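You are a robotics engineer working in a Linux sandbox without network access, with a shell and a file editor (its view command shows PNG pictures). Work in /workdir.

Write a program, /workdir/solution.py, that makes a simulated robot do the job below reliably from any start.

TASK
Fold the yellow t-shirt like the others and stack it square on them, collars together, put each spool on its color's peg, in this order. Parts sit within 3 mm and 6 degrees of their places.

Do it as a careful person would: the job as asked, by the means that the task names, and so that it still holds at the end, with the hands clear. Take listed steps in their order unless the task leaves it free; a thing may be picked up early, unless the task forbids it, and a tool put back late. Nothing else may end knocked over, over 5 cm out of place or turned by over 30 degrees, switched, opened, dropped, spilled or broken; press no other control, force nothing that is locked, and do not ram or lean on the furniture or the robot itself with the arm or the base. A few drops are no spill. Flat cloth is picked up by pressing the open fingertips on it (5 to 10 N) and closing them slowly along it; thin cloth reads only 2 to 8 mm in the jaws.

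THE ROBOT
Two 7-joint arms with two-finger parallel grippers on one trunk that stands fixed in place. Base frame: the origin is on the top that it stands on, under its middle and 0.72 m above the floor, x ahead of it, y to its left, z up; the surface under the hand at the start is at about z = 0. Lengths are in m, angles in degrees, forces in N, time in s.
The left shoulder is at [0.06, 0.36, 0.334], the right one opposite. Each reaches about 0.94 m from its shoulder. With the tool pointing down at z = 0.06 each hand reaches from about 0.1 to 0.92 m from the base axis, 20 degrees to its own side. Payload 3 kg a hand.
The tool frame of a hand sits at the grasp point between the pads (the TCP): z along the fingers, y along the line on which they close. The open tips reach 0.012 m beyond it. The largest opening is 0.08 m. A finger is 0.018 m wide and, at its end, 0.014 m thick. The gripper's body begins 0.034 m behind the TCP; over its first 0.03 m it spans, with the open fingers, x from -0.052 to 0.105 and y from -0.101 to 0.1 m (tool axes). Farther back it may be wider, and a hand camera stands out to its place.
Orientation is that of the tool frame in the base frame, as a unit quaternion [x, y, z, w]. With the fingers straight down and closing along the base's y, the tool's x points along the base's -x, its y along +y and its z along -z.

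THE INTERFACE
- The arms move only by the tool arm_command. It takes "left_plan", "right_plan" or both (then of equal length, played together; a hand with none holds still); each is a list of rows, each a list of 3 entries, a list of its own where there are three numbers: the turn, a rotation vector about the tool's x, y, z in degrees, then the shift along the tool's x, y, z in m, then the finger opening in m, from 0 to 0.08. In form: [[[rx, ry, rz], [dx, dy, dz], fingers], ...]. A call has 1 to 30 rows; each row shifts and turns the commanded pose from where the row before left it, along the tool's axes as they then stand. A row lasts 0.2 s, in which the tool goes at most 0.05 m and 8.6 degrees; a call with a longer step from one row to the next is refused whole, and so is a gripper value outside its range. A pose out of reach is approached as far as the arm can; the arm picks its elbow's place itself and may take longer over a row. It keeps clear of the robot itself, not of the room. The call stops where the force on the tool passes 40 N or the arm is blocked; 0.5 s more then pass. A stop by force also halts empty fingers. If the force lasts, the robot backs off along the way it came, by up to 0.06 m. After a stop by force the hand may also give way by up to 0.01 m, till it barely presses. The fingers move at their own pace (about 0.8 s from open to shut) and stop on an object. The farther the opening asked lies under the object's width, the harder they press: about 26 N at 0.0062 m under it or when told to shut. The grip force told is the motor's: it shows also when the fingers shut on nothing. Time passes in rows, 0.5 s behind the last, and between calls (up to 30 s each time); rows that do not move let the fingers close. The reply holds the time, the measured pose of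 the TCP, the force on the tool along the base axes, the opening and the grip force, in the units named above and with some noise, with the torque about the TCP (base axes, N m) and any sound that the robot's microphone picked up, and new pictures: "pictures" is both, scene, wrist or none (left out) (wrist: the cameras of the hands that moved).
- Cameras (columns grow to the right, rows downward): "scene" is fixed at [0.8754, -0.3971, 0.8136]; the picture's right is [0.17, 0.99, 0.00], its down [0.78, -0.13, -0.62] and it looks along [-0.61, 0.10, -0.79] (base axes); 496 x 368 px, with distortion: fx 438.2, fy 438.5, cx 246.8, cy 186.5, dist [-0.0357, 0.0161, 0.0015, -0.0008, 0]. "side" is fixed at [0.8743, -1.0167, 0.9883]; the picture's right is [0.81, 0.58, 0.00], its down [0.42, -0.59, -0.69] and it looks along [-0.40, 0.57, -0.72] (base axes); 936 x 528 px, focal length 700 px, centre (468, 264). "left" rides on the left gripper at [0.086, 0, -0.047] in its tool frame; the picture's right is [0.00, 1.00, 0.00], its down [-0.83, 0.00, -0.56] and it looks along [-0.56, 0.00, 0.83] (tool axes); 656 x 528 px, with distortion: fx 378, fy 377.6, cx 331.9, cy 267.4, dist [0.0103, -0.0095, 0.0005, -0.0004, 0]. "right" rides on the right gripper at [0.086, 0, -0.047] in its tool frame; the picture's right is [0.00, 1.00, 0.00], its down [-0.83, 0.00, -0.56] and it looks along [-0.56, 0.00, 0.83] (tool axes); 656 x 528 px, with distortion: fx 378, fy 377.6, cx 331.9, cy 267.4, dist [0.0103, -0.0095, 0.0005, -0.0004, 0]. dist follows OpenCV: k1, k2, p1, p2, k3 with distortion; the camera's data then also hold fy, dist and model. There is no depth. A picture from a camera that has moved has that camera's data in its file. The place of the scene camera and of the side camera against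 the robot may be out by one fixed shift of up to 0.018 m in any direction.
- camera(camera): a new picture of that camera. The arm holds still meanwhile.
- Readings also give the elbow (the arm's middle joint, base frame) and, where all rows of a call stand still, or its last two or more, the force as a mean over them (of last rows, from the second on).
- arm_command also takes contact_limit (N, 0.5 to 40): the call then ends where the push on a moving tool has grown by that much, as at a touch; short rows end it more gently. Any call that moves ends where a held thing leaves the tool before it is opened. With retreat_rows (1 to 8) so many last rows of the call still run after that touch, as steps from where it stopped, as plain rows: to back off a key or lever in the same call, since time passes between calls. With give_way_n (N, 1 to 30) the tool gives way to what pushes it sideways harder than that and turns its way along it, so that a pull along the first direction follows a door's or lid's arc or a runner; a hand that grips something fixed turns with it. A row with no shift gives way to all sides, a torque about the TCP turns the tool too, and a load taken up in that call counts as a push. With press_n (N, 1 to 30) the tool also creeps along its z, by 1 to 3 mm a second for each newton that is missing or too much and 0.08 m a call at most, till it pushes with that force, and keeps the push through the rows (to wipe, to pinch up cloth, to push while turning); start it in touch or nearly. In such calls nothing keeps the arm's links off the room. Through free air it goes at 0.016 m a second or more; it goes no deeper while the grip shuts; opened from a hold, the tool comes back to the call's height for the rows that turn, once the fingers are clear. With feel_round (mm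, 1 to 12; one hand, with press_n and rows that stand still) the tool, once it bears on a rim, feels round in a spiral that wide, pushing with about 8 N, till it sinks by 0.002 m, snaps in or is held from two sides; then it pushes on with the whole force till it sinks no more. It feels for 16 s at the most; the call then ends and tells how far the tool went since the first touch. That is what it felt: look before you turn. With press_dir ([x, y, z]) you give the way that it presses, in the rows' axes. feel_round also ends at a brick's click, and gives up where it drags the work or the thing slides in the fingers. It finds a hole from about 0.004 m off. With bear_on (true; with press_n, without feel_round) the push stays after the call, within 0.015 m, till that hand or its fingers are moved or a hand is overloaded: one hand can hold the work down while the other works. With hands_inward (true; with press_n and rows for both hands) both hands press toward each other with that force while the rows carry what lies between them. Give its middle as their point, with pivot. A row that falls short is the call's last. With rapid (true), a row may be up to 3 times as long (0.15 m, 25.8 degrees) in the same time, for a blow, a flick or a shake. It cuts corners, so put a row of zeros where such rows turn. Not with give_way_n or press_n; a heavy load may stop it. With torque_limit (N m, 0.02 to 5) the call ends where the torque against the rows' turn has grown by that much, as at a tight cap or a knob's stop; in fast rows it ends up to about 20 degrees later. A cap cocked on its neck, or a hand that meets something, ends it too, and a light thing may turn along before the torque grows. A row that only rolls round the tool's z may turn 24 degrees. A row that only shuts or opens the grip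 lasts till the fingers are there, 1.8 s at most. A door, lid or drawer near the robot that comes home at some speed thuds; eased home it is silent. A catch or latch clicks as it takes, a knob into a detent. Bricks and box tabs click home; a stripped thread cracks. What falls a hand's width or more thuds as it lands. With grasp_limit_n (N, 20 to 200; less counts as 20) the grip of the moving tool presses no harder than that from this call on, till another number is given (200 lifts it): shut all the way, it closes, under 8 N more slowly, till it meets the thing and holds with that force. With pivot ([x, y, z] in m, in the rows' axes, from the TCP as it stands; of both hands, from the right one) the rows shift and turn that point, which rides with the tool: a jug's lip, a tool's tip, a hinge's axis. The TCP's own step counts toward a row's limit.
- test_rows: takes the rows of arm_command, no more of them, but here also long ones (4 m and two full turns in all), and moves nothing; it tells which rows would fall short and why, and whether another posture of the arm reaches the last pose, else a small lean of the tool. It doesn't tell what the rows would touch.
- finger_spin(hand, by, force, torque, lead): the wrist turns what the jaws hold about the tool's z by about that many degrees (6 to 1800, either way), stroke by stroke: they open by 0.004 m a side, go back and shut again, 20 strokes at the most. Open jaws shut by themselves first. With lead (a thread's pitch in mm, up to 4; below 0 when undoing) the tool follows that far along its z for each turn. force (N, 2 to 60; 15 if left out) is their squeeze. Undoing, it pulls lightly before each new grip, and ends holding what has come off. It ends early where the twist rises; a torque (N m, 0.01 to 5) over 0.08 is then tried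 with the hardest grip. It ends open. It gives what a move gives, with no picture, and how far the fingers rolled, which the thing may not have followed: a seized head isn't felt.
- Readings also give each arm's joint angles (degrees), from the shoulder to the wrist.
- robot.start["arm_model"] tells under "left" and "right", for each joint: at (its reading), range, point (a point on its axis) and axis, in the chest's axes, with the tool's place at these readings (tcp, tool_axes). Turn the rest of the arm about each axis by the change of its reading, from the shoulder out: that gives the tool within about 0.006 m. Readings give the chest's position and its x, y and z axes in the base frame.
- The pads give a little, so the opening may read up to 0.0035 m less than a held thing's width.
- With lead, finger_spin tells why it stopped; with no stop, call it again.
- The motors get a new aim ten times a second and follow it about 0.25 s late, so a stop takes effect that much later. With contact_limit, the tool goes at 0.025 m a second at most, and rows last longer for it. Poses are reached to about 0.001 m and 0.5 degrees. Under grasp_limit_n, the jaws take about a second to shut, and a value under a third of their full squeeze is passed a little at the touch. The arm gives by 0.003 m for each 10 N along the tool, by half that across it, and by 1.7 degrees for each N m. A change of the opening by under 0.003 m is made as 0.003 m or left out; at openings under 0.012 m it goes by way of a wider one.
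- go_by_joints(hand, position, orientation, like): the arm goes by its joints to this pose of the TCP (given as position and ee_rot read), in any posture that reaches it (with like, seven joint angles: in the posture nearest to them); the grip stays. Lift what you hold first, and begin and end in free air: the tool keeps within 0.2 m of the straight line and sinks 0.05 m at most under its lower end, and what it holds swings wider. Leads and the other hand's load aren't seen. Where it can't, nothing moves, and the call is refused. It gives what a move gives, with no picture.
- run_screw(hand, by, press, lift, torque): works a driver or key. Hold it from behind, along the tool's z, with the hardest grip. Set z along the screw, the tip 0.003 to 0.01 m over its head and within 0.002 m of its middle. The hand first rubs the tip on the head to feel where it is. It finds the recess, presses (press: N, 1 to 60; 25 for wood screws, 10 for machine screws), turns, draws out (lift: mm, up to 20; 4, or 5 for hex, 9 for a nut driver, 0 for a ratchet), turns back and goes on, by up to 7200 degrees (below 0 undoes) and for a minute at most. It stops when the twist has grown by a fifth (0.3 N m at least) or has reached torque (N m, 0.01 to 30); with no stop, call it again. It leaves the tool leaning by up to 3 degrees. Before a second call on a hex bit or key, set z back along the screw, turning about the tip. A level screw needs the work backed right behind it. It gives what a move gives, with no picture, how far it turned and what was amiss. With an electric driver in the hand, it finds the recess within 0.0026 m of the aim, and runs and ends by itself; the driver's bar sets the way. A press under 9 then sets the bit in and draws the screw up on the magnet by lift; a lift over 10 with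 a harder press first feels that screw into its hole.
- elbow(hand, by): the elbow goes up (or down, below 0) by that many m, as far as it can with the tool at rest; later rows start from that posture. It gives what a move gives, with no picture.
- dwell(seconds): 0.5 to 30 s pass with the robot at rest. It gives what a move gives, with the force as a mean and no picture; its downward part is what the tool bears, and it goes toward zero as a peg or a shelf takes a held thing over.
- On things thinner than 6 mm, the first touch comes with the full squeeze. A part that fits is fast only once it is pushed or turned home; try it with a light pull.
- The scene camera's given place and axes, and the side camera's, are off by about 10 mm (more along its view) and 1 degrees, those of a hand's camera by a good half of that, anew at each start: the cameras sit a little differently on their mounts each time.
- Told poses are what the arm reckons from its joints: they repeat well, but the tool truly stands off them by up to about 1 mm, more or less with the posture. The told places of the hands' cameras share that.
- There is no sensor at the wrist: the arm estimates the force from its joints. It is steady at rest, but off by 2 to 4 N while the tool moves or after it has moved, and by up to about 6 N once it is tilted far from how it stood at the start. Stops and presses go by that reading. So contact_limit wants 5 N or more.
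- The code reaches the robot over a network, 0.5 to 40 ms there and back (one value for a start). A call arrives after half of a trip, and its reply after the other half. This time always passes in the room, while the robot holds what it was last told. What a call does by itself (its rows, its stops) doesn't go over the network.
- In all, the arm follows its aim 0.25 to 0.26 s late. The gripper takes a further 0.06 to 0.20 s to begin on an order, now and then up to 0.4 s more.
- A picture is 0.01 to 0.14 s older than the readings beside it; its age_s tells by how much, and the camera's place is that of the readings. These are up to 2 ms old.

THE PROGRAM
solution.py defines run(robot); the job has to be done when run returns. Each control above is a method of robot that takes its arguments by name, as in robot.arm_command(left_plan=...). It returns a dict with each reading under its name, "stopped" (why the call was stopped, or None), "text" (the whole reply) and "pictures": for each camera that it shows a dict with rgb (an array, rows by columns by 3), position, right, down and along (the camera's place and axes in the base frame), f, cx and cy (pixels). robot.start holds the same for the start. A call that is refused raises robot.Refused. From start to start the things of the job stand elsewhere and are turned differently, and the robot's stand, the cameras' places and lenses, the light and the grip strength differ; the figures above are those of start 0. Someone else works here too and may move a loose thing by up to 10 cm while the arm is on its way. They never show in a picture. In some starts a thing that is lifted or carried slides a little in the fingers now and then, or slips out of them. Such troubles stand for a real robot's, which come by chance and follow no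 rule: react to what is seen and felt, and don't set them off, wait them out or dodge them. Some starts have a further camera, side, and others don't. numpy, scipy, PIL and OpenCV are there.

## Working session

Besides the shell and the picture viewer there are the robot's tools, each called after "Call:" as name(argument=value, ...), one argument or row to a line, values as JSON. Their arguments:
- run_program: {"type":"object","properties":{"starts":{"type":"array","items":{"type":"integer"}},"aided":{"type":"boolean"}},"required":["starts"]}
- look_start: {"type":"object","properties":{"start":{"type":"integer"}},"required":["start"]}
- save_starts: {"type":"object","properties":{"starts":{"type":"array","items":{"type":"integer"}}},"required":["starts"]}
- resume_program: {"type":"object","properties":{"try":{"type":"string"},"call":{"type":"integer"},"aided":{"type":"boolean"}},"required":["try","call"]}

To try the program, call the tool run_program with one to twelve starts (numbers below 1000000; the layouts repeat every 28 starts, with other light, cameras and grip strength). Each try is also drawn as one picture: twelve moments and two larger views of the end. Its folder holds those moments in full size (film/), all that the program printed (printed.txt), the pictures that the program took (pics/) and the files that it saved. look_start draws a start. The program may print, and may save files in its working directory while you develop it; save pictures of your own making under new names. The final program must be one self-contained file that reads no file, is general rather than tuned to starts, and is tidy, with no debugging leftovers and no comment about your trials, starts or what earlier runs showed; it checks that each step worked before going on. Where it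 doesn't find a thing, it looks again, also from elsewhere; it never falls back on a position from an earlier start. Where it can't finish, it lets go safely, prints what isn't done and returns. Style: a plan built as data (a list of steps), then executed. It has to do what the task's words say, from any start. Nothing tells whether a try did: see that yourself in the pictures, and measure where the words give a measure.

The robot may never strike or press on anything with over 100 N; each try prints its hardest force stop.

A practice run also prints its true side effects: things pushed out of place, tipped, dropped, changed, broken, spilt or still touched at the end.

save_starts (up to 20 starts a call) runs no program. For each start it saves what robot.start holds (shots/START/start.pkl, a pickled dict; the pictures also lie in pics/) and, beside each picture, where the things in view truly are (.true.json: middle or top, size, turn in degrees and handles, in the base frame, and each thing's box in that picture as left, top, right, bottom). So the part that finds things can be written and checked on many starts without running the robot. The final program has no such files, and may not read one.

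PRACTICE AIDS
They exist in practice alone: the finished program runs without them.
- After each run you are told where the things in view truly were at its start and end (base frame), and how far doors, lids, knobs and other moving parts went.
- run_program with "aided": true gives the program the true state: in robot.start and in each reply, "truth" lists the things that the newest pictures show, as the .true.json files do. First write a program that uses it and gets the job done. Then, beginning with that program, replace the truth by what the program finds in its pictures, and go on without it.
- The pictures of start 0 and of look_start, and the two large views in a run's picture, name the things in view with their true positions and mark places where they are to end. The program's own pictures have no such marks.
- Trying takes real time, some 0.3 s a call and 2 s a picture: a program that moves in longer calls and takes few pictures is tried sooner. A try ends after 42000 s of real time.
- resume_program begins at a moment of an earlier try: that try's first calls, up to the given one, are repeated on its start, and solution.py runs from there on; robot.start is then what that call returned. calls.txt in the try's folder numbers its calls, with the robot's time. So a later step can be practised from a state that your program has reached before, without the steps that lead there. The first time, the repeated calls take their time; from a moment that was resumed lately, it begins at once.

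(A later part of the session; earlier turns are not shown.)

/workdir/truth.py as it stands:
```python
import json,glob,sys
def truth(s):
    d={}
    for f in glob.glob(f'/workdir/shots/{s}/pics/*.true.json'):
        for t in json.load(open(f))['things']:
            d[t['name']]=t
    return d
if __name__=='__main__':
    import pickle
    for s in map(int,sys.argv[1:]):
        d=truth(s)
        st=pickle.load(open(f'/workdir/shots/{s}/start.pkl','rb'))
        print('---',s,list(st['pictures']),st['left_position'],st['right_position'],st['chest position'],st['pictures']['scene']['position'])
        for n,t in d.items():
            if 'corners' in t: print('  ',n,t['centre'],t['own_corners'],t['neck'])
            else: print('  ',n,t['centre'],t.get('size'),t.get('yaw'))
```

View /workdir/pics/m1.png

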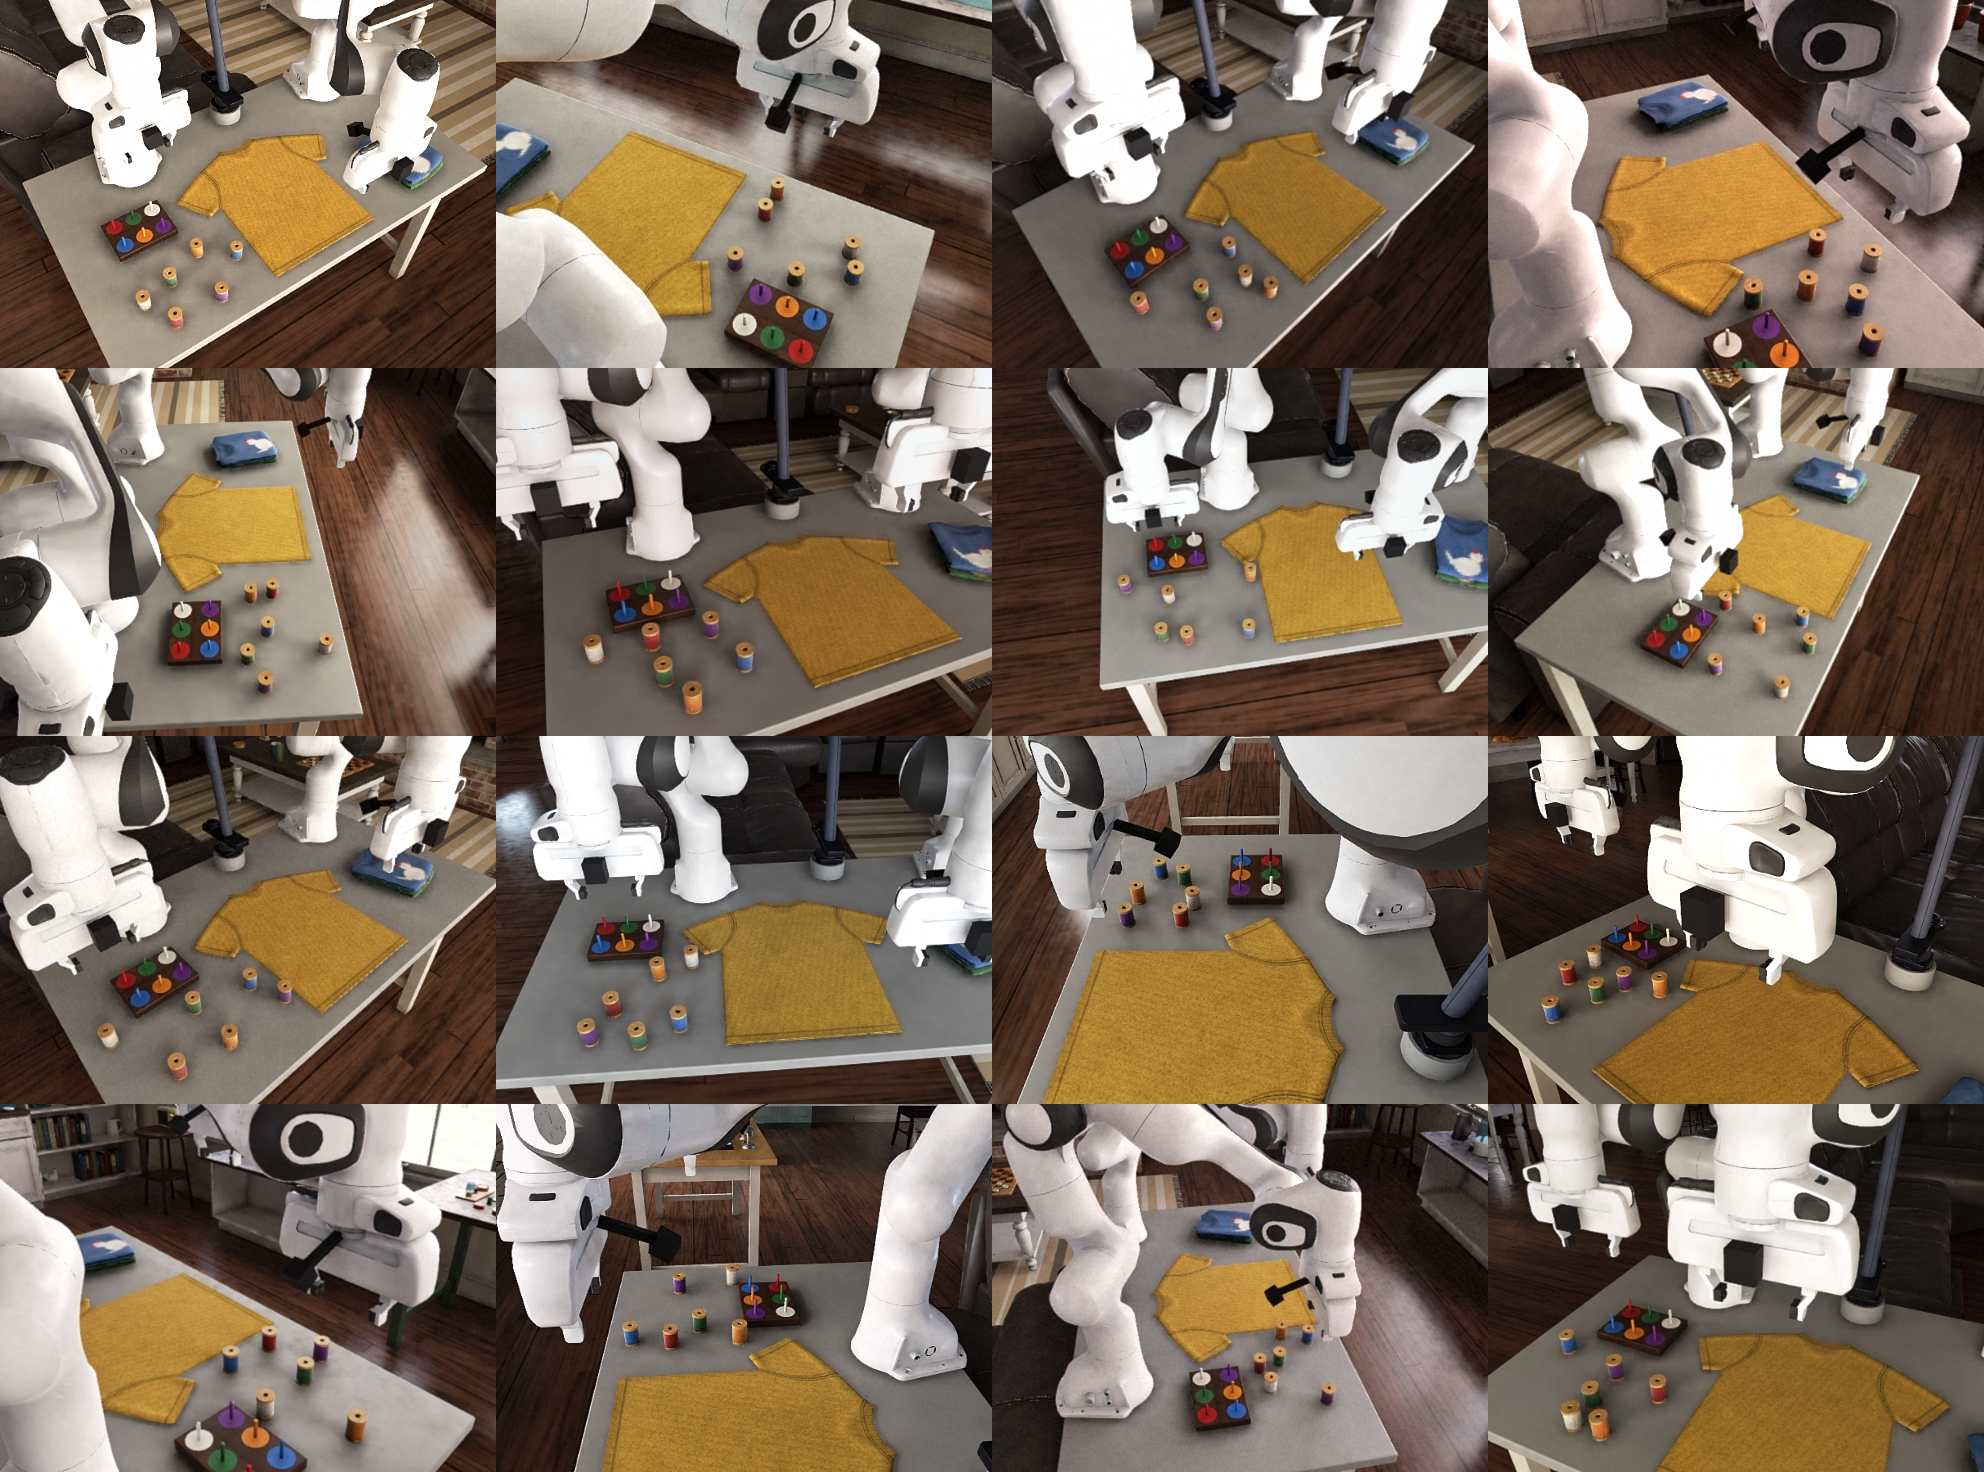

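```bash
cd /workdir; mkdir -p dev; cat > dev/lib0.py <<'E'
import math, pickle
import numpy as np
import cv2
from scipy.spatial.transform import Rotation as Rot

HANDS = ("left", "right")
DOWN = Rot.from_quat([0, 1, 0, 0])

def down(yaw=0.0, pitch=0.0, roll=0.0):
    return Rot.from_euler("z", yaw, degrees=True) * Rot.from_euler("yx", [pitch, roll], degrees=True) * DOWN

class Rig:
    def __init__(self, robot):
        self.robot = robot
        self.last = robot.start
        self.gap = {h: float(robot.start[h + "_finger_gap"]) for h in HANDS}
        self.n = 0
    def pos(self, h): return np.array(self.last[h + "_position"], float)
    def rot(self, h): return Rot.from_quat(self.last[h + "_ee_rot"])
    def force(self, h): return np.array(self.last[h + "_ft_force"], float)
    def opening(self, h): return self.last[h + "_finger_gap"]
    def send(self, **kw):
        self.last = self.robot.arm_command(**kw)
        if self.last["stopped"]: print("STOPPED", self.last["stopped"])
        return self.last
    def rows(self, paths, step=0.04, turn=8.0):
        """paths: hand -> list of (pos, rot, gap)"""
        cur = {h: (self.pos(h), self.rot(h), self.gap[h]) for h in paths}
        out = {h: [] for h in paths}
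        for k in range(max(len(p) for p in paths.values())):
            goal = {}
            for h, p in paths.items():
                w = list(p[min(k, len(p) - 1)]) + [None] * 2
                goal[h] = (cur[h][0] if w[0] is None else np.array(w[0], float), cur[h][1] if w[1] is None else w[1], cur[h][2] if w[2] is None else w[2])
            n = 1
            for h in paths:
                n = max(n, math.ceil(np.linalg.norm(goal[h][0] - cur[h][0]) / step - 1e-6), math.ceil(math.degrees((cur[h][1].inv() * goal[h][1]).magnitude()) / turn - 1e-6))
            for h in paths:
                p, r, g = cur[h]
                rv = (r.inv() * goal[h][1]).as_rotvec() / n
                dp = (goal[h][0] - p) / n
                for i in range(n):
                    ri = r * Rot.from_rotvec(rv * i)
                    out[h].append([np.degrees(rv).tolist(), ri.inv().apply(dp).tolist(), float(g + (goal[h][2] - g) * (i + 1) / n)])
            cur = goal
        return out
    def move(self, step=0.04, turn=8.0, opts={}, pictures=None, **paths):
        rows = self.rows(paths, step, turn)
        n = len(next(iter(rows.values())))
        for a in range(0, n, 30):
            kw = {h + "_plan": rows[h][a:a + 30] for h in rows}
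            if pictures and a + 30 >= n: kw["pictures"] = pictures
            for h in rows: self.gap[h] = rows[h][a:a + 30][-1][2]
            r = self.send(**kw, **opts)
            if r["stopped"]: break
        return r
    def show(self, tag=""):
        print(tag, "t=%.1f" % self.last["clock"], *["%s p=%s F=%s gap=%.4f g=%.0f |" % (h[0], self.pos(h).round(4), self.force(h).round(1), self.opening(h), self.last[h + "_grip_force"]) for h in HANDS])
    def snap(self, cam, name):
        r = self.robot.camera(camera=cam)
        pic = r["pictures"][cam]
        pickle.dump(dict(pic=pic, last={k: v for k, v in self.last.items() if k != "pictures"}, truth=r.get("truth")), open(name + ".pkl", "wb"))
        return pic
E
cat > dev/e1.py <<'E'
def run(robot):
    g = Rig(robot)
    g.show()
    r = g.move(left=[([0.36, -0.055, 0.45], down(0, 25))], right=[([0.40, -0.48, 0.30], down(0, 25))])
    print(r["text"]); print(r.keys())
    g.show()
    g.snap("left", "shirt"); g.snap("right", "spools")
    g.move(left=[([0.45, 0.28, 0.25], down(0, 30))], right=[([0.28, -0.44, 0.14], down(0, 0))])
    g.show()
    g.snap("left", "pile"); g.snap("right", "spools2")
    g.move(left=[([0.30, -0.055, 0.2], down(0, 30))], right=[([0.31, -0.44, 0.14], down(0, 30))])
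    g.show()
    g.snap("left", "collar"); g.snap("right", "board")
    g.move(left=[([0.30, 0.28, 0.10], down(0, -10))])
    g.show()
    g.snap("left", "pile2")
E
cat dev/lib0.py dev/e1.py > solution.py
```

```text
(no output)
```

Call:
run_program(
  starts=[1],
  aided=true,
)

```text
start 1: the program ran to its end; ended at 12 s after 11 calls; force stops 0; side effects: none; picture: runs/003_start1/film.png
truly, at the start (base frame, m): yellow t-shirt middle [0.356, -0.055, 0.002], its own corners (two of the hem, then the upper outer ends) [[0.587, 0.112, 0.002], [0.588, -0.221, 0.002], [0.241, -0.307, 0.003], [0.241, 0.197, 0.003]], the middle of its top edge [0.153, -0.055, 0.002], 100% lying open; red darning spool middle [0.383, -0.364, 0.022], turned 115.0 degrees; green darning spool middle [0.455, -0.48, 0.022], turned -65.0 degrees; white darning spool middle [0.54, -0.314, 0.022], turned -90.0 degrees; blue darning spool middle [0.477, -0.255, 0.022], turned 69.0 degrees; orange darning spool middle [0.529, -0.548, 0.022], turned -21.0 degrees; purple darning spool middle [0.566, -0.41, 0.022], turned -144.0 degrees; spool peg board middle [0.28, -0.44, 0.029], turned 90.0 degrees
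truly, at the end (base frame, m): yellow t-shirt middle [0.356, -0.055, 0.002], its own corners (two of the hem, then the upper outer ends) [[0.587, 0.112, 0.002], [0.588, -0.221, 0.002], [0.241, -0.307, 0.003], [0.241, 0.197, 0.003]], the middle of its top edge [0.153, -0.055, 0.002], 100% lying open; red darning spool middle [0.383, -0.364, 0.022], turned 115.0 degrees; green darning spool middle [0.455, -0.48, 0.022], turned -65.0 degrees; white darning spool middle [0.54, -0.314, 0.022], turned -90.0 degrees; blue darning spool middle [0.477, -0.255, 0.022], turned 69.0 degrees; orange darning spool middle [0.529, -0.548, 0.022], turned -21.0 degrees; purple darning spool middle [0.566, -0.41, 0.022], turned -144.0 degrees; spool peg board middle [0.28, -0.44, 0.029], turned 90.0 degrees; folded blue t-shirt middle [0.453, 0.335, 0.031], turned 88.0 degrees; folded green t-shirt middle [0.454, 0.346, 0.01], turned 85.0 degrees
 t=0.0 l p=[ 0.5502 -0.1064  0.3431] F=[0. 0. 0.] gap=0.0800 g=0 | r p=[ 0.4146 -0.5039  0.3022] F=[0. 0. 0.] gap=0.0800 g=0 |
clock: 1.8
left_position: [0.3595, -0.0548, 0.4509]
left_ee_rot: [0.001, 0.976, -0.002, -0.216]
left_ft_force: [2.3, -2.1, 0.1]
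left_ft_torque: [0.2, 0.0, -0.16]
left_finger_gap: 0.08
left_grip_force: 0.0
left_joint angles: [36.7, 1.4, 10.1, 98.4, 17.9, 97.3, 46.3]
left_elbow: [0.123, 0.295, 0.6479]
right_position: [0.4, -0.4799, 0.2998]
right_ee_rot: [0.0, 0.977, 0.0, -0.215]
right_ft_force: [-0.3, 0.2, 0.3]
right_ft_torque: [0.1, 0.15, 0.19]
right_finger_gap: 0.08
right_grip_force: 0.0
right_joint angles: [-23.6, -15.7, 7.4, 138.1, -5.1, 81.3, -15.1]
right_elbow: [0.0581, -0.348, 0.66]
left joints allow a turn about the tool's z of: [250.0, -70.0]
right joints allow a turn about the tool's z of: [140.0, -200.0]
chest position: [0.0001, 0.0002, 0.3341]
chest axes: [[1.0, 0.0, 0.0], [0.0, 1.0, 0.0], [0.0, 0.0, 1.0]]
dict_keys(['stopped', 'text', 'clock', 'left_position', 'left_ee_rot', 'left_ft_force', 'left_ft_torque', 'left_finger_gap', 'left_grip_force', 'left_joint angles', 'left_elbow', 'right_position', 'right_ee_rot', 'right_ft_force', 'right_ft_torque', 'right_finger_gap', 'right_grip_force', 'right_joint angles', 'right_elbow', "left joints allow a turn about the tool's z of", "right joints allow a turn about the tool's z of", 'chest position', 'chest axes', 'truth', 'pictures'])
 t=1.8 l p=[ 0.3595 -0.0548  0.4509] F=[ 2.3 -2.1  0.1] gap=0.0800 g=0 | r p=[ 0.4    -0.4799  0.2998] F=[-0.3  0.2  0.3] gap=0.0800 g=0 |
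 t=5.6 l p=[0.4415 0.2508 0.2687] F=[ 2.2 -2.6 -0.4] gap=0.0800 g=0 | r p=[ 0.2934 -0.445   0.1586] F=[ 0.   0.3 -2.4] gap=0.0800 g=0 |
 t=10.4 l p=[ 0.3001 -0.0565  0.2001] F=[ 2.3 -1.8  0.8] gap=0.0800 g=0 | r p=[ 0.3099 -0.4393  0.1402] F=[-0.6 -0.5 -0.1] gap=0.0800 g=0 |
 t=12.4 l p=[0.3003 0.177  0.1295] F=[ 1.9 -1.4 -0.2] gap=0.0800 g=0 | r p=[ 0.3098 -0.4395  0.1398] F=[ 0.2 -1.3 -2.1] gap=0.0800 g=0 |
```

```bash
cd /workdir; ls; ls -R tries 2>/dev/null | head -60
```

```text
dev
pics
runs
shots
solution.py
start0
truth.py
```

```bash
cd /workdir; ls -R runs | head -60; cat runs/003_start1/calls.txt | cut -c1-400
```

```text
runs:
003_start1

runs/003_start1:
board.pkl
calls.txt
collar.pkl
film
film.png
pics
pile.pkl
pile2.pkl
printed.txt
shirt.pkl
solution.py
spools.pkl
spools2.pkl

runs/003_start1/film:
00_0s.png
01_0s.png
02_6s.png
03_6s.png
04_6s.png
05_6s.png
06_12s.png
07_12s.png
08_12s.png
09_12s.png
10_12s.png
11_12s.png

runs/003_start1/pics:
000_left.json
000_left.png
000_right.json
000_right.png
000_scene.json
000_scene.png
000_side.json
000_side.png
002_left.json
002_left.png
003_right.json
003_right.png
006_left.json
006_left.png
007_right.json
007_right.png
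009_left.json
009_left.png
010_right.json
010_right.png
013_left.json
013_left.png
1 1.8 s arm_command
2 1.8 s camera
3 1.9 s camera
4 5.6 s arm_command
5 5.6 s camera
6 5.6 s camera
7 10.4 s arm_command
8 10.4 s camera
9 10.5 s camera
10 12.4 s arm_command
11 12.4 s camera
```

View /workdir/runs/003_start1/film.png

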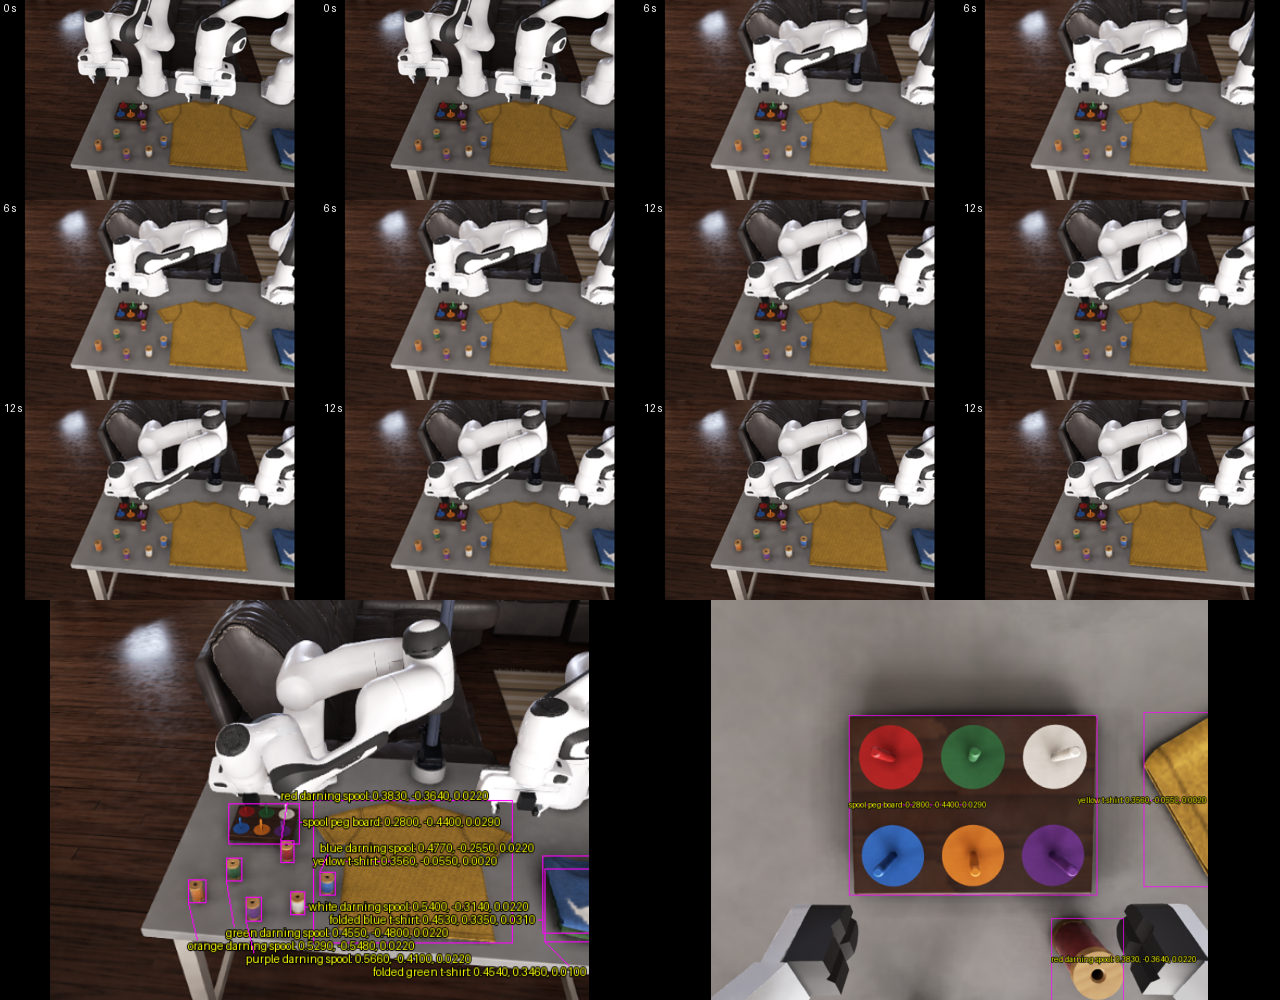

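```bash
cd /workdir; ls runs/003_start1/pics/*.png; python3 -c "
from PIL import Image
import pickle
W=Image.new('RGB',(656*3,528*2))
for i,n in enumerate(['shirt','spools','pile','collar','board','pile2']):
    d=pickle.load(open(f'runs/003_start1/{n}.pkl','rb'))
    W.paste(Image.fromarray(d['pic']['rgb']),((i%3)*656,(i//3)*528))
    if n in('pile','collar','pile2'): print(d['last']['text'])
W.save('pics/a.png')
"
```

```text
runs/003_start1/pics/000_left.png
runs/003_start1/pics/000_right.png
runs/003_start1/pics/000_scene.png
runs/003_start1/pics/000_side.png
runs/003_start1/pics/002_left.png
runs/003_start1/pics/003_right.png
runs/003_start1/pics/006_left.png
runs/003_start1/pics/007_right.png
runs/003_start1/pics/009_left.png
runs/003_start1/pics/010_right.png
runs/003_start1/pics/013_left.png
clock: 5.6
left_position: [0.4415, 0.2508, 0.2687]
left_ee_rot: [0.0, 0.967, 0.002, -0.256]
left_ft_force: [2.2, -2.6, -0.4]
left_ft_torque: [0.16, 0.14, -0.19]
left_finger_gap: 0.08
left_grip_force: 0.0
left_joint angles: [19.7, -3.8, -6.7, 130.4, 5.9, 82.3, 10.8]
left_elbow: [0.1212, 0.3481, 0.655]
right_position: [0.2934, -0.445, 0.1586]
right_ee_rot: [0.001, 1.0, -0.003, -0.025]
right_ft_force: [0.0, 0.3, -2.4]
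right_ft_torque: [0.13, 0.07, 0.2]
right_finger_gap: 0.08
right_grip_force: 0.1
right_joint angles: [-74.3, -85.5, 79.6, 173.9, 76.4, 87.5, -68.0]
right_elbow: [0.0528, -0.036, 0.3741]
right hand out of reach, approached as far as the arm can: row 10 (row 10: joint 4 at its end (1 is at the shoulder); short by 0.005 m and 1.0 degrees)
left joints allow a turn about the tool's z of: [220.0, -100.0]
right joints allow a turn about the tool's z of: [180.0, -140.0]
chest position: [0.0002, 0.0002, 0.3341]
chest axes: [[1.0, 0.0, 0.0], [0.0, 1.0, 0.0], [0.0, 0.0, 1.0]]
clock: 10.4
left_position: [0.3001, -0.0565, 0.2001]
left_ee_rot: [-0.002, 0.966, 0.002, -0.259]
left_ft_force: [2.3, -1.8, 0.8]
left_ft_torque: [0.12, 0.13, -0.08]
left_finger_gap: 0.08
left_grip_force: 0.0
left_joint angles: [155.8, -46.5, -98.7, 126.5, -22.3, 64.9, 73.9]
left_elbow: [0.3099, 0.3831, 0.5431]
right_position: [0.3099, -0.4393, 0.1402]
right_ee_rot: [-0.001, 0.965, 0.001, -0.261]
right_ft_force: [-0.6, -0.5, -0.1]
right_ft_torque: [0.1, 0.33, 0.21]
right_finger_gap: 0.08
right_grip_force: 0.1
right_joint angles: [-90.6, -76.9, 89.1, 155.0, 56.4, 92.2, -62.9]
right_elbow: [0.1459, -0.053, 0.4072]
left joints allow a turn about the tool's z of: [20.0, 0.0]
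right joints allow a turn about the tool's z of: [10.0, -190.0]
chest position: [0.0001, 0.0002, 0.3341]
chest axes: [[1.0, -0.0001, 0.0], [0.0001, 1.0, 0.0], [0.0, 0.0, 1.0]]
clock: 12.4
left_position: [0.3003, 0.177, 0.1295]
left_ee_rot: [0.001, 1.0, -0.003, -0.02]
left_ft_force: [1.9, -1.4, -0.2]
left_ft_torque: [0.26, 0.23, 0.0]
left_finger_gap: 0.08
left_grip_force: 0.0
left_joint angles: [95.9, -37.6, -75.8, 168.0, -58.8, 42.2, 75.6]
left_elbow: [0.157, 0.528, 0.597]
left hand out of reach, approached as far as the arm can: row 7 (row 7: the arm would meet the robot's body; short by 0.029 m and 3.0 degrees)
right_position: [0.3098, -0.4395, 0.1398]
right_ee_rot: [-0.001, 0.965, 0.002, -0.26]
right_ft_force: [0.2, -1.3, -2.1]
right_ft_torque: [0.19, 0.41, 0.1]
right_finger_gap: 0.08
right_grip_force: 0.2
right_joint angles: [-90.7, -77.6, 89.2, 155.0, 56.9, 92.7, -63.3]
right_elbow: [0.1462, -0.0531, 0.4031]
left joints allow a turn about the tool's z of: [0.0, -130.0]
chest position: [-0.0, 0.0002, 0.3341]
chest axes: [[1.0, 0.0002, 0.0], [-0.0002, 1.0, 0.0], [0.0, 0.0, 1.0]]
```

View /workdir/pics/a.png

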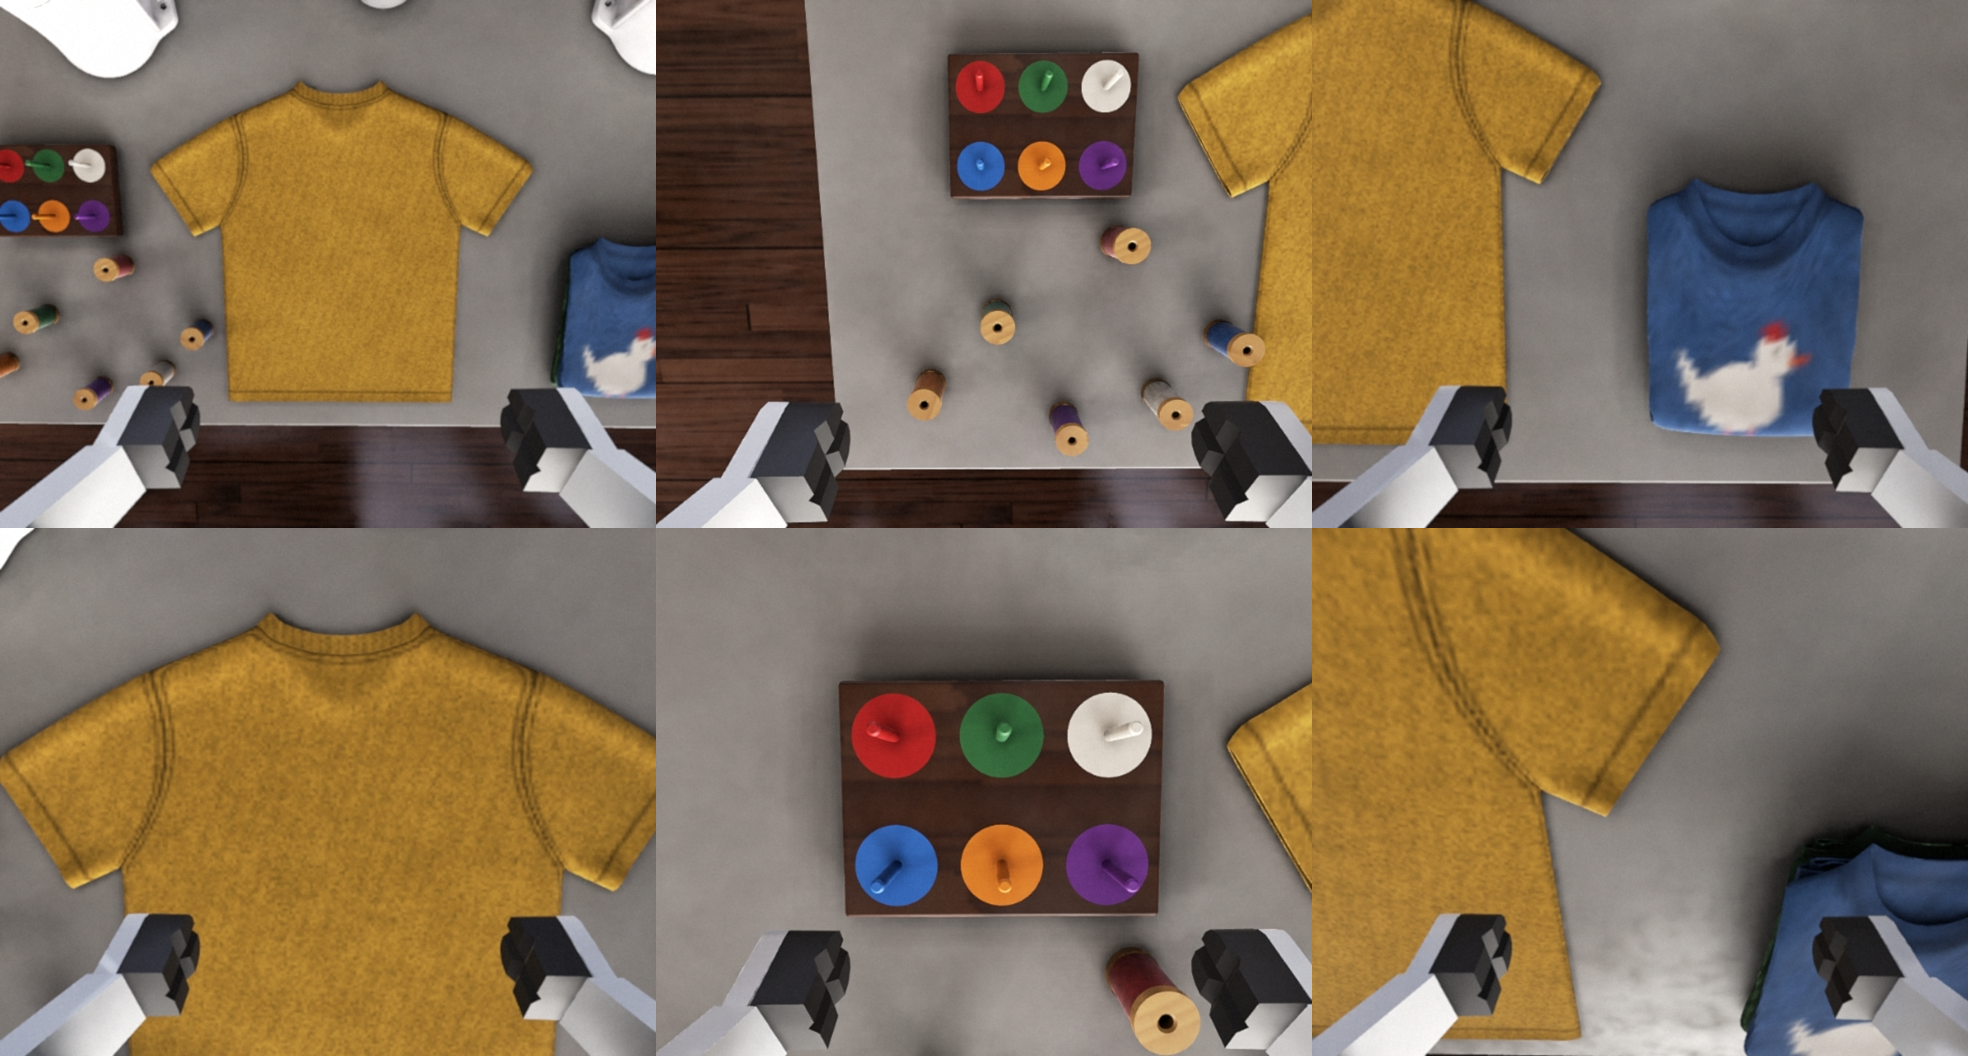

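```bash
cd /workdir
cat > dev/kin.py <<'E'
import numpy as np, pickle
from scipy.spatial.transform import Rotation as Rot
from scipy.optimize import least_squares
class Kin:
    def __init__(self, m, chest=(0,0,0.334)):
        self.at=np.array(m['at']); self.range=np.array(m['range'])
        self.pt=np.array(m['point'])+chest; self.ax=np.array(m['axis']); self.ax/=np.linalg.norm(self.ax,axis=1)[:,None]
        self.tcp=np.array(m['tcp'])+chest; self.R=Rot.from_matrix(np.array(m['tool_axes']).T).as_matrix()
    def fk(self,q):
        R=np.eye(3); t=np.zeros(3); pts=[];axs=[]
        Rs=Rot.from_rotvec(self.ax*np.radians(np.array(q)-self.at)[:,None]).as_matrix()
        for i in range(7):
            pts.append(R@self.pt[i]+t); axs.append(R@self.ax[i])
            t=t+R@(self.pt[i]-Rs[i]@self.pt[i]); R=R@Rs[i]
        return R@self.tcp+t,R@self.R,np.array(pts),np.array(axs)
    def ik(self,p,r,q0,w=1e-4):
        Rm=r.as_matrix()
        def f(q):
            t,R,_,_=self.fk(q)
            return np.r_[(t-p)*10,Rot.from_matrix(R@Rm.T).as_rotvec()*3,w*(q-q0)]
        s=least_squares(f,np.clip(q0,self.range[:,0]+2.1,self.range[:,1]-2.1),bounds=(self.range[:,0]+2,self.range[:,1]-2))
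        return s.x,np.linalg.norm(s.fun[:6])
if __name__=='__main__':
    st=pickle.load(open('/workdir/shots/1/start.pkl','rb'))
    K={h:Kin(st['arm_model'][h]) for h in('left','right')}
    print(K['left'].fk([155.8, -46.5, -98.7, 126.5, -22.3, 64.9, 73.9])[0])
    print(K['right'].fk([-74.3, -85.5, 79.6, 173.9, 76.4, 87.5, -68.0])[0])
    print(K['right'].fk([0,0,0,90,0,90,0])[:3])
    print(K['left'].fk([0,0,0,90,0,90,0])[:3])
    from lib0 import down
    for p in [(0.25,-0.386,0.06),(0.25,-0.386,0.12),(0.25,-0.44,0.12),(0.25,-0.494,0.12),(0.31,-0.386,0.06),(0.31,-0.386,0.12)]:
        for pitch in(0,10,20,30):
            q,e=K['right'].ik(np.array(p),down(0,pitch),np.array([0,0,0,150,0,60,0.]))
            print(p,pitch,q.round(),round(e,3))
E
cd dev; python3 kin.py
```

```text
[ 0.30022716 -0.05612135  0.19958966]
[ 0.2928613  -0.44530987  0.15841021]
(array([ 0.61454747, -0.35996354,  0.52550835]), array([[-9.99999998e-01,  3.10669321e-05, -6.15802094e-05],
       [ 3.10656114e-05,  9.99999999e-01,  2.14467270e-05],
       [ 6.15808757e-05,  2.14448140e-05, -9.99999998e-01]]), array([[ 0.06      , -0.36      ,  0.334     ],
       [ 0.06      , -0.36      ,  0.334     ],
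       [ 0.05999198, -0.35998857,  0.65002573],
       [ 0.14251264, -0.35997413,  0.65004017],
       [ 0.52648208, -0.36003606,  0.73251126],
       [ 0.52648208, -0.36003606,  0.73251126],
       [ 0.61453361, -0.36000567,  0.62550834]]))
(array([0.61450094, 0.36000922, 0.52553695]), array([[-9.99999992e-01, -8.99583750e-05, -9.39373503e-05],
       [-8.99520062e-05,  9.99999994e-01, -6.78008340e-05],
       [ 9.39434490e-05, -6.77923836e-05, -9.99999993e-01]]), array([[0.06      , 0.36      , 0.334     ],
       [0.06      , 0.36      , 0.334     ],
       [0.0599833 , 0.36003467, 0.65005308],
       [0.14255023, 0.36003674, 0.65002134],
       [0.52651671, 0.36008437, 0.73254499],
       [0.52651671, 0.36008437, 0.73254499],
       [0.61442042, 0.36006617, 0.62553715]]))
(0.25, -0.386, 0.06) 0 [  37.   10.  -67.  172. -113.  -10.   84.] 0.0
(0.25, -0.386, 0.06) 10 [-123.   67.   77.  172.  -90.   73.   45.] 0.249
(0.25, -0.386, 0.06) 20 [-119.   52.   82.  172.  -75.   65.   42.] 0.0
(0.25, -0.386, 0.06) 30 [ -3.  -0.  -3. 172.  -5.  39.  -1.] 0.0
(0.25, -0.386, 0.12) 0 [ 51. -97. -92. 172. -87. 101.  44.] 0.627
(0.25, -0.386, 0.12) 10 [ 52. -97. -91. 172. -82. 106.  46.] 0.313
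(0.25, -0.386, 0.12) 20 [ 52. -94. -91. 172. -77. 108.  47.] 0.001
(0.25, -0.386, 0.12) 30 [ 35. -23. -48. 172. -24.  58.  13.] 0.0
(0.25, -0.44, 0.12) 0 [ 36. -97. -92. 172. -88. 100.  28.] 0.512
(0.25, -0.44, 0.12) 10 [ 39. -97. -91. 172. -84. 107.  33.] 0.215
(0.25, -0.44, 0.12) 20 [ 40. -61. -80. 172. -65.  80.  28.] 0.0
(0.25, -0.44, 0.12) 30 [-11. -15.  -7. 171. -13.  54.  -7.] 0.0
(0.25, -0.494, 0.12) 0 [ 23. -94. -92. 172. -90.  96.  16.] 0.299
(0.25, -0.494, 0.12) 10 [ 28. -97. -91. 172. -88. 106.  21.] 0.035
(0.25, -0.494, 0.12) 20 [ 13. -26. -53. 172. -41.  52.   1.] 0.0
(0.25, -0.494, 0.12) 30 [-16. -12. -12. 168. -20.  53. -11.] 0.0
(0.31, -0.386, 0.06) 0 [-109.   21.   77.  172.  -82.   21.   49.] 0.001
(0.31, -0.386, 0.06) 10 [-104.   13.   84.  172.  -45.   23.   25.] 0.0
(0.31, -0.386, 0.06) 20 [ -3.   1.  -3. 168.  -4.  30.  -2.] 0.0
(0.31, -0.386, 0.06) 30 [ -2.   6.  -3. 162.  -3.  43.  -2.] 0.0
(0.31, -0.386, 0.12) 0 [ 53. -89. -91. 172. -90.  90.  45.] 0.145
(0.31, -0.386, 0.12) 10 [ 48. -39. -71. 172. -55.  50.  31.] 0.0
(0.31, -0.386, 0.12) 20 [ -3. -14.  -2. 169.  -3.  44.  -2.] 0.0
(0.31, -0.386, 0.12) 30 [ -3.  -7.  -2. 162.  -3.  55.  -2.] 0.0
```

```bash
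cd /workdir; cat >> dev/lib0.py <<'E'
    def still(self, hands, gaps, **opts):
        kw = {h + "_plan": [[[0, 0, 0], [0, 0, 0], float(x)] for x in gaps] for h in hands}
        for h in hands: self.gap[h] = float(gaps[-1])
        return self.send(**kw, **opts)
    def note(self):
        for l in self.last["text"].split("\n"):
            k = l.split(":")[0]
            if not any(k.endswith(s) for s in ("clock", "position", "ee_rot", "ft_force", "ft_torque", "finger_gap", "grip_force", "elbow", "axes", "z of")): print("    ", l[:300])
E
cat > dev/e2.py <<'E'
def run(robot):
    g = Rig(robot)
    yc = -0.055
    P = np.array([0.565, yc + 0.145, 0.0])
    g.move(left=[(P + [0, 0, 0.1], down(0), 0.04), (P + [0, 0, 0.025], down(0), 0.04)], right=[([0.42, -0.3, 0.2], down(45, -10)), ([0.40, -0.03, 0.10], down(35, -20))])
    g.show(); g.note()
    g.snap("right", "a0")
    g.still(["left"], [0.04] * 8, press_n=7); g.show("press"); g.note()
    g.snap("right", "a1")
    g.still(["left"], list(np.linspace(0.04, 0.0, 11)) + [0, 0], press_n=7); g.show("closed"); g.note()
    g.snap("right", "a2"); g.snap("left", "b2")
    g.move(left=[(P + [0, -0.02, 0.07], None)], step=0.02); g.show("lift"); g.note()
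    g.snap("right", "a3"); g.snap("left", "b3")
    g.move(left=[(P + [0, -0.06, 0.07], None), (P + [0, -0.10, 0.025], None)], step=0.02); g.show("over"); g.note()
    g.snap("right", "a4")
    g.still(["left"], [0.03] * 3)
    g.move(left=[(P + [0, -0.11, 0.1], None)], step=0.02); g.show("up"); g.note()
    g.snap("right", "a5")
E
cat dev/lib0.py dev/e2.py > solution.py
cat > mont.py <<'E'
import sys,pickle,glob
from PIL import Image
import numpy as np
run=sys.argv[1]
if run=='last': run=sorted(glob.glob('/workdir/runs/*'))[-1]
else: run=glob.glob(f'/workdir/runs/{run}*')[0]
names=sys.argv[2:]
sc=1.0
if names[0].startswith('x'): sc=float(names.pop(0)[1:])
ims=[]
for n in names:
    flip=n.endswith('^'); n=n.rstrip('^')
    im=Image.open(f'{run}/{n}').convert('RGB') if n.endswith('png') or n.endswith('jpg') else Image.fromarray(pickle.load(open(f'{run}/{n}.pkl','rb'))['pic']['rgb'])
    if flip: im=im.rotate(180)
    ims.append(im.resize((int(im.width*sc),int(im.height*sc)),Image.LANCZOS))
w=max(i.width for i in ims);h=max(i.height for i in ims)
c=min(len(ims),max(1,2000//w)); r=-(-len(ims)//c)
W=Image.new('RGB',(w*c,h*r))
for i,im in enumerate(ims): W.paste(im,((i%c)*w,(i//c)*h))
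W.save('/workdir/pics/a.png')
E
```

```text
(no output)
```

Call:
run_program(
  starts=[1],
)

```text
start 1: the program ran to its end; ended at 21 s after 15 calls; force stops 0; side effects: none; picture: runs/004_start1/film.png
truly, at the start (base frame, m): yellow t-shirt middle [0.356, -0.055, 0.002], its own corners (two of the hem, then the upper outer ends) [[0.587, 0.112, 0.002], [0.588, -0.221, 0.002], [0.241, -0.307, 0.003], [0.241, 0.197, 0.003]], the middle of its top edge [0.153, -0.055, 0.002], 100% lying open; red darning spool middle [0.383, -0.364, 0.022], turned 115.0 degrees; green darning spool middle [0.455, -0.48, 0.022], turned -65.0 degrees; white darning spool middle [0.54, -0.314, 0.022], turned -90.0 degrees; blue darning spool middle [0.477, -0.255, 0.022], turned 69.0 degrees; orange darning spool middle [0.529, -0.548, 0.022], turned -21.0 degrees; purple darning spool middle [0.566, -0.41, 0.022], turned -144.0 degrees; spool peg board middle [0.28, -0.44, 0.029], turned 90.0 degrees
truly, at the end (base frame, m): yellow t-shirt middle [0.367, -0.057, 0.004], its own corners (two of the hem, then the upper outer ends) [[0.587, 0.001, 0.02], [0.6, -0.204, 0.002], [0.256, -0.303, 0.002], [0.282, 0.186, 0.002]], the middle of its top edge [0.162, -0.052, 0.002], 92% lying open; red darning spool middle [0.383, -0.364, 0.022], turned 115.0 degrees; green darning spool middle [0.455, -0.48, 0.022], turned -65.0 degrees; white darning spool middle [0.54, -0.314, 0.022], turned -90.0 degrees; blue darning spool middle [0.477, -0.255, 0.022], turned 69.0 degrees; orange darning spool middle [0.529, -0.548, 0.022], turned -21.0 degrees; purple darning spool middle [0.566, -0.41, 0.022], turned -144.0 degrees; folded blue t-shirt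 middle [0.453, 0.335, 0.031], turned 88.0 degrees; folded green t-shirt middle [0.454, 0.346, 0.01], turned 85.0 degrees; spool peg board middle [0.28, -0.44, 0.029], turned 90.0 degrees
 t=4.1 l p=[0.5647 0.0896 0.0248] F=[ 2.  -0.5  1.3] gap=0.0400 g=0 | r p=[ 0.3996 -0.0301  0.0998] F=[-0.8  1.2 -2.4] gap=0.0800 g=0 |
     left_joint angles: [26.7, 35.0, 1.3, 120.2, -1.4, 24.9, 28.9]
     right_joint angles: [61.6, 14.5, -19.0, 153.1, -14.4, -6.9, 23.3]
press t=6.3 l p=[0.5654 0.0886 0.0147] F=[ 0.4 -1.   5.6] gap=0.0399 g=0 | r p=[ 0.4007 -0.0298  0.0998] F=[-2.   1.2 -1.7] gap=0.0800 g=0 |
     left_mean force: [1.53, -0.95, 3.11]
     left_joint angles: [26.5, 36.5, 1.5, 119.7, -1.3, 23.6, 28.7]
     right_mean force: [-2.02, 1.31, -1.59]
     right_joint angles: [61.2, 14.6, -18.8, 152.9, -14.5, -6.9, 23.3]
closed t=14.5 l p=[0.5653 0.0881 0.0148] F=[ 1.1 -3.9  5.6] gap=0.0050 g=7 | r p=[ 0.4006 -0.0298  0.0998] F=[-2.1  1.3 -1.7] gap=0.0800 g=0 |
     left_mean force: [1.27, -2.96, 6.95]
     left_joint angles: [27.3, 36.5, 0.9, 119.6, -1.7, 23.7, 29.4]
     right_mean force: [-2.03, 1.29, -1.58]
     right_joint angles: [61.2, 14.6, -18.8, 152.9, -14.5, -6.9, 23.3]
lift t=15.7 l p=[0.5642 0.0715 0.0667] F=[ 2.4 -1.1 -0.9] gap=0.0048 g=7 | r p=[ 0.4006 -0.0298  0.0997] F=[-2.   1.2 -1.5] gap=0.0800 g=0 |
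     left_joint angles: [28.2, 30.3, 1.5, 119.9, -1.3, 29.9, 30.4]
     right_joint angles: [61.2, 14.6, -18.8, 152.9, -14.5, -6.9, 23.3]
over t=18.4 l p=[ 0.5665 -0.0104  0.0248] F=[1.5 0.2 0.6] gap=0.0050 g=6 | r p=[ 0.4007 -0.0297  0.0998] F=[-2.3  0.6 -1. ] gap=0.0800 g=0 |
     left_joint angles: [15.8, 43.9, 20.5, 106.6, -25.4, 34.1, 52.2]
     right_joint angles: [61.2, 14.6, -18.8, 152.9, -14.4, -6.9, 23.3]
up t=21.3 l p=[ 0.5646 -0.0198  0.0998] F=[ 2.5 -1.2 -0.8] gap=0.0298 g=0 | r p=[ 0.4006 -0.0298  0.0997] F=[-2.2  0.7 -1.1] gap=0.0800 g=0 |
     left_joint angles: [14.1, 35.6, 24.1, 108.1, -21.1, 40.8, 50.2]
     right_joint angles: [61.2, 14.6, -18.8, 152.9, -14.4, -6.9, 23.3]
```

```bash
cd /workdir; python3 mont.py last x0.75 a0^ a1^ a2^ b2 a3^ b3 a4^ a5^
```

```text
(no output)
```

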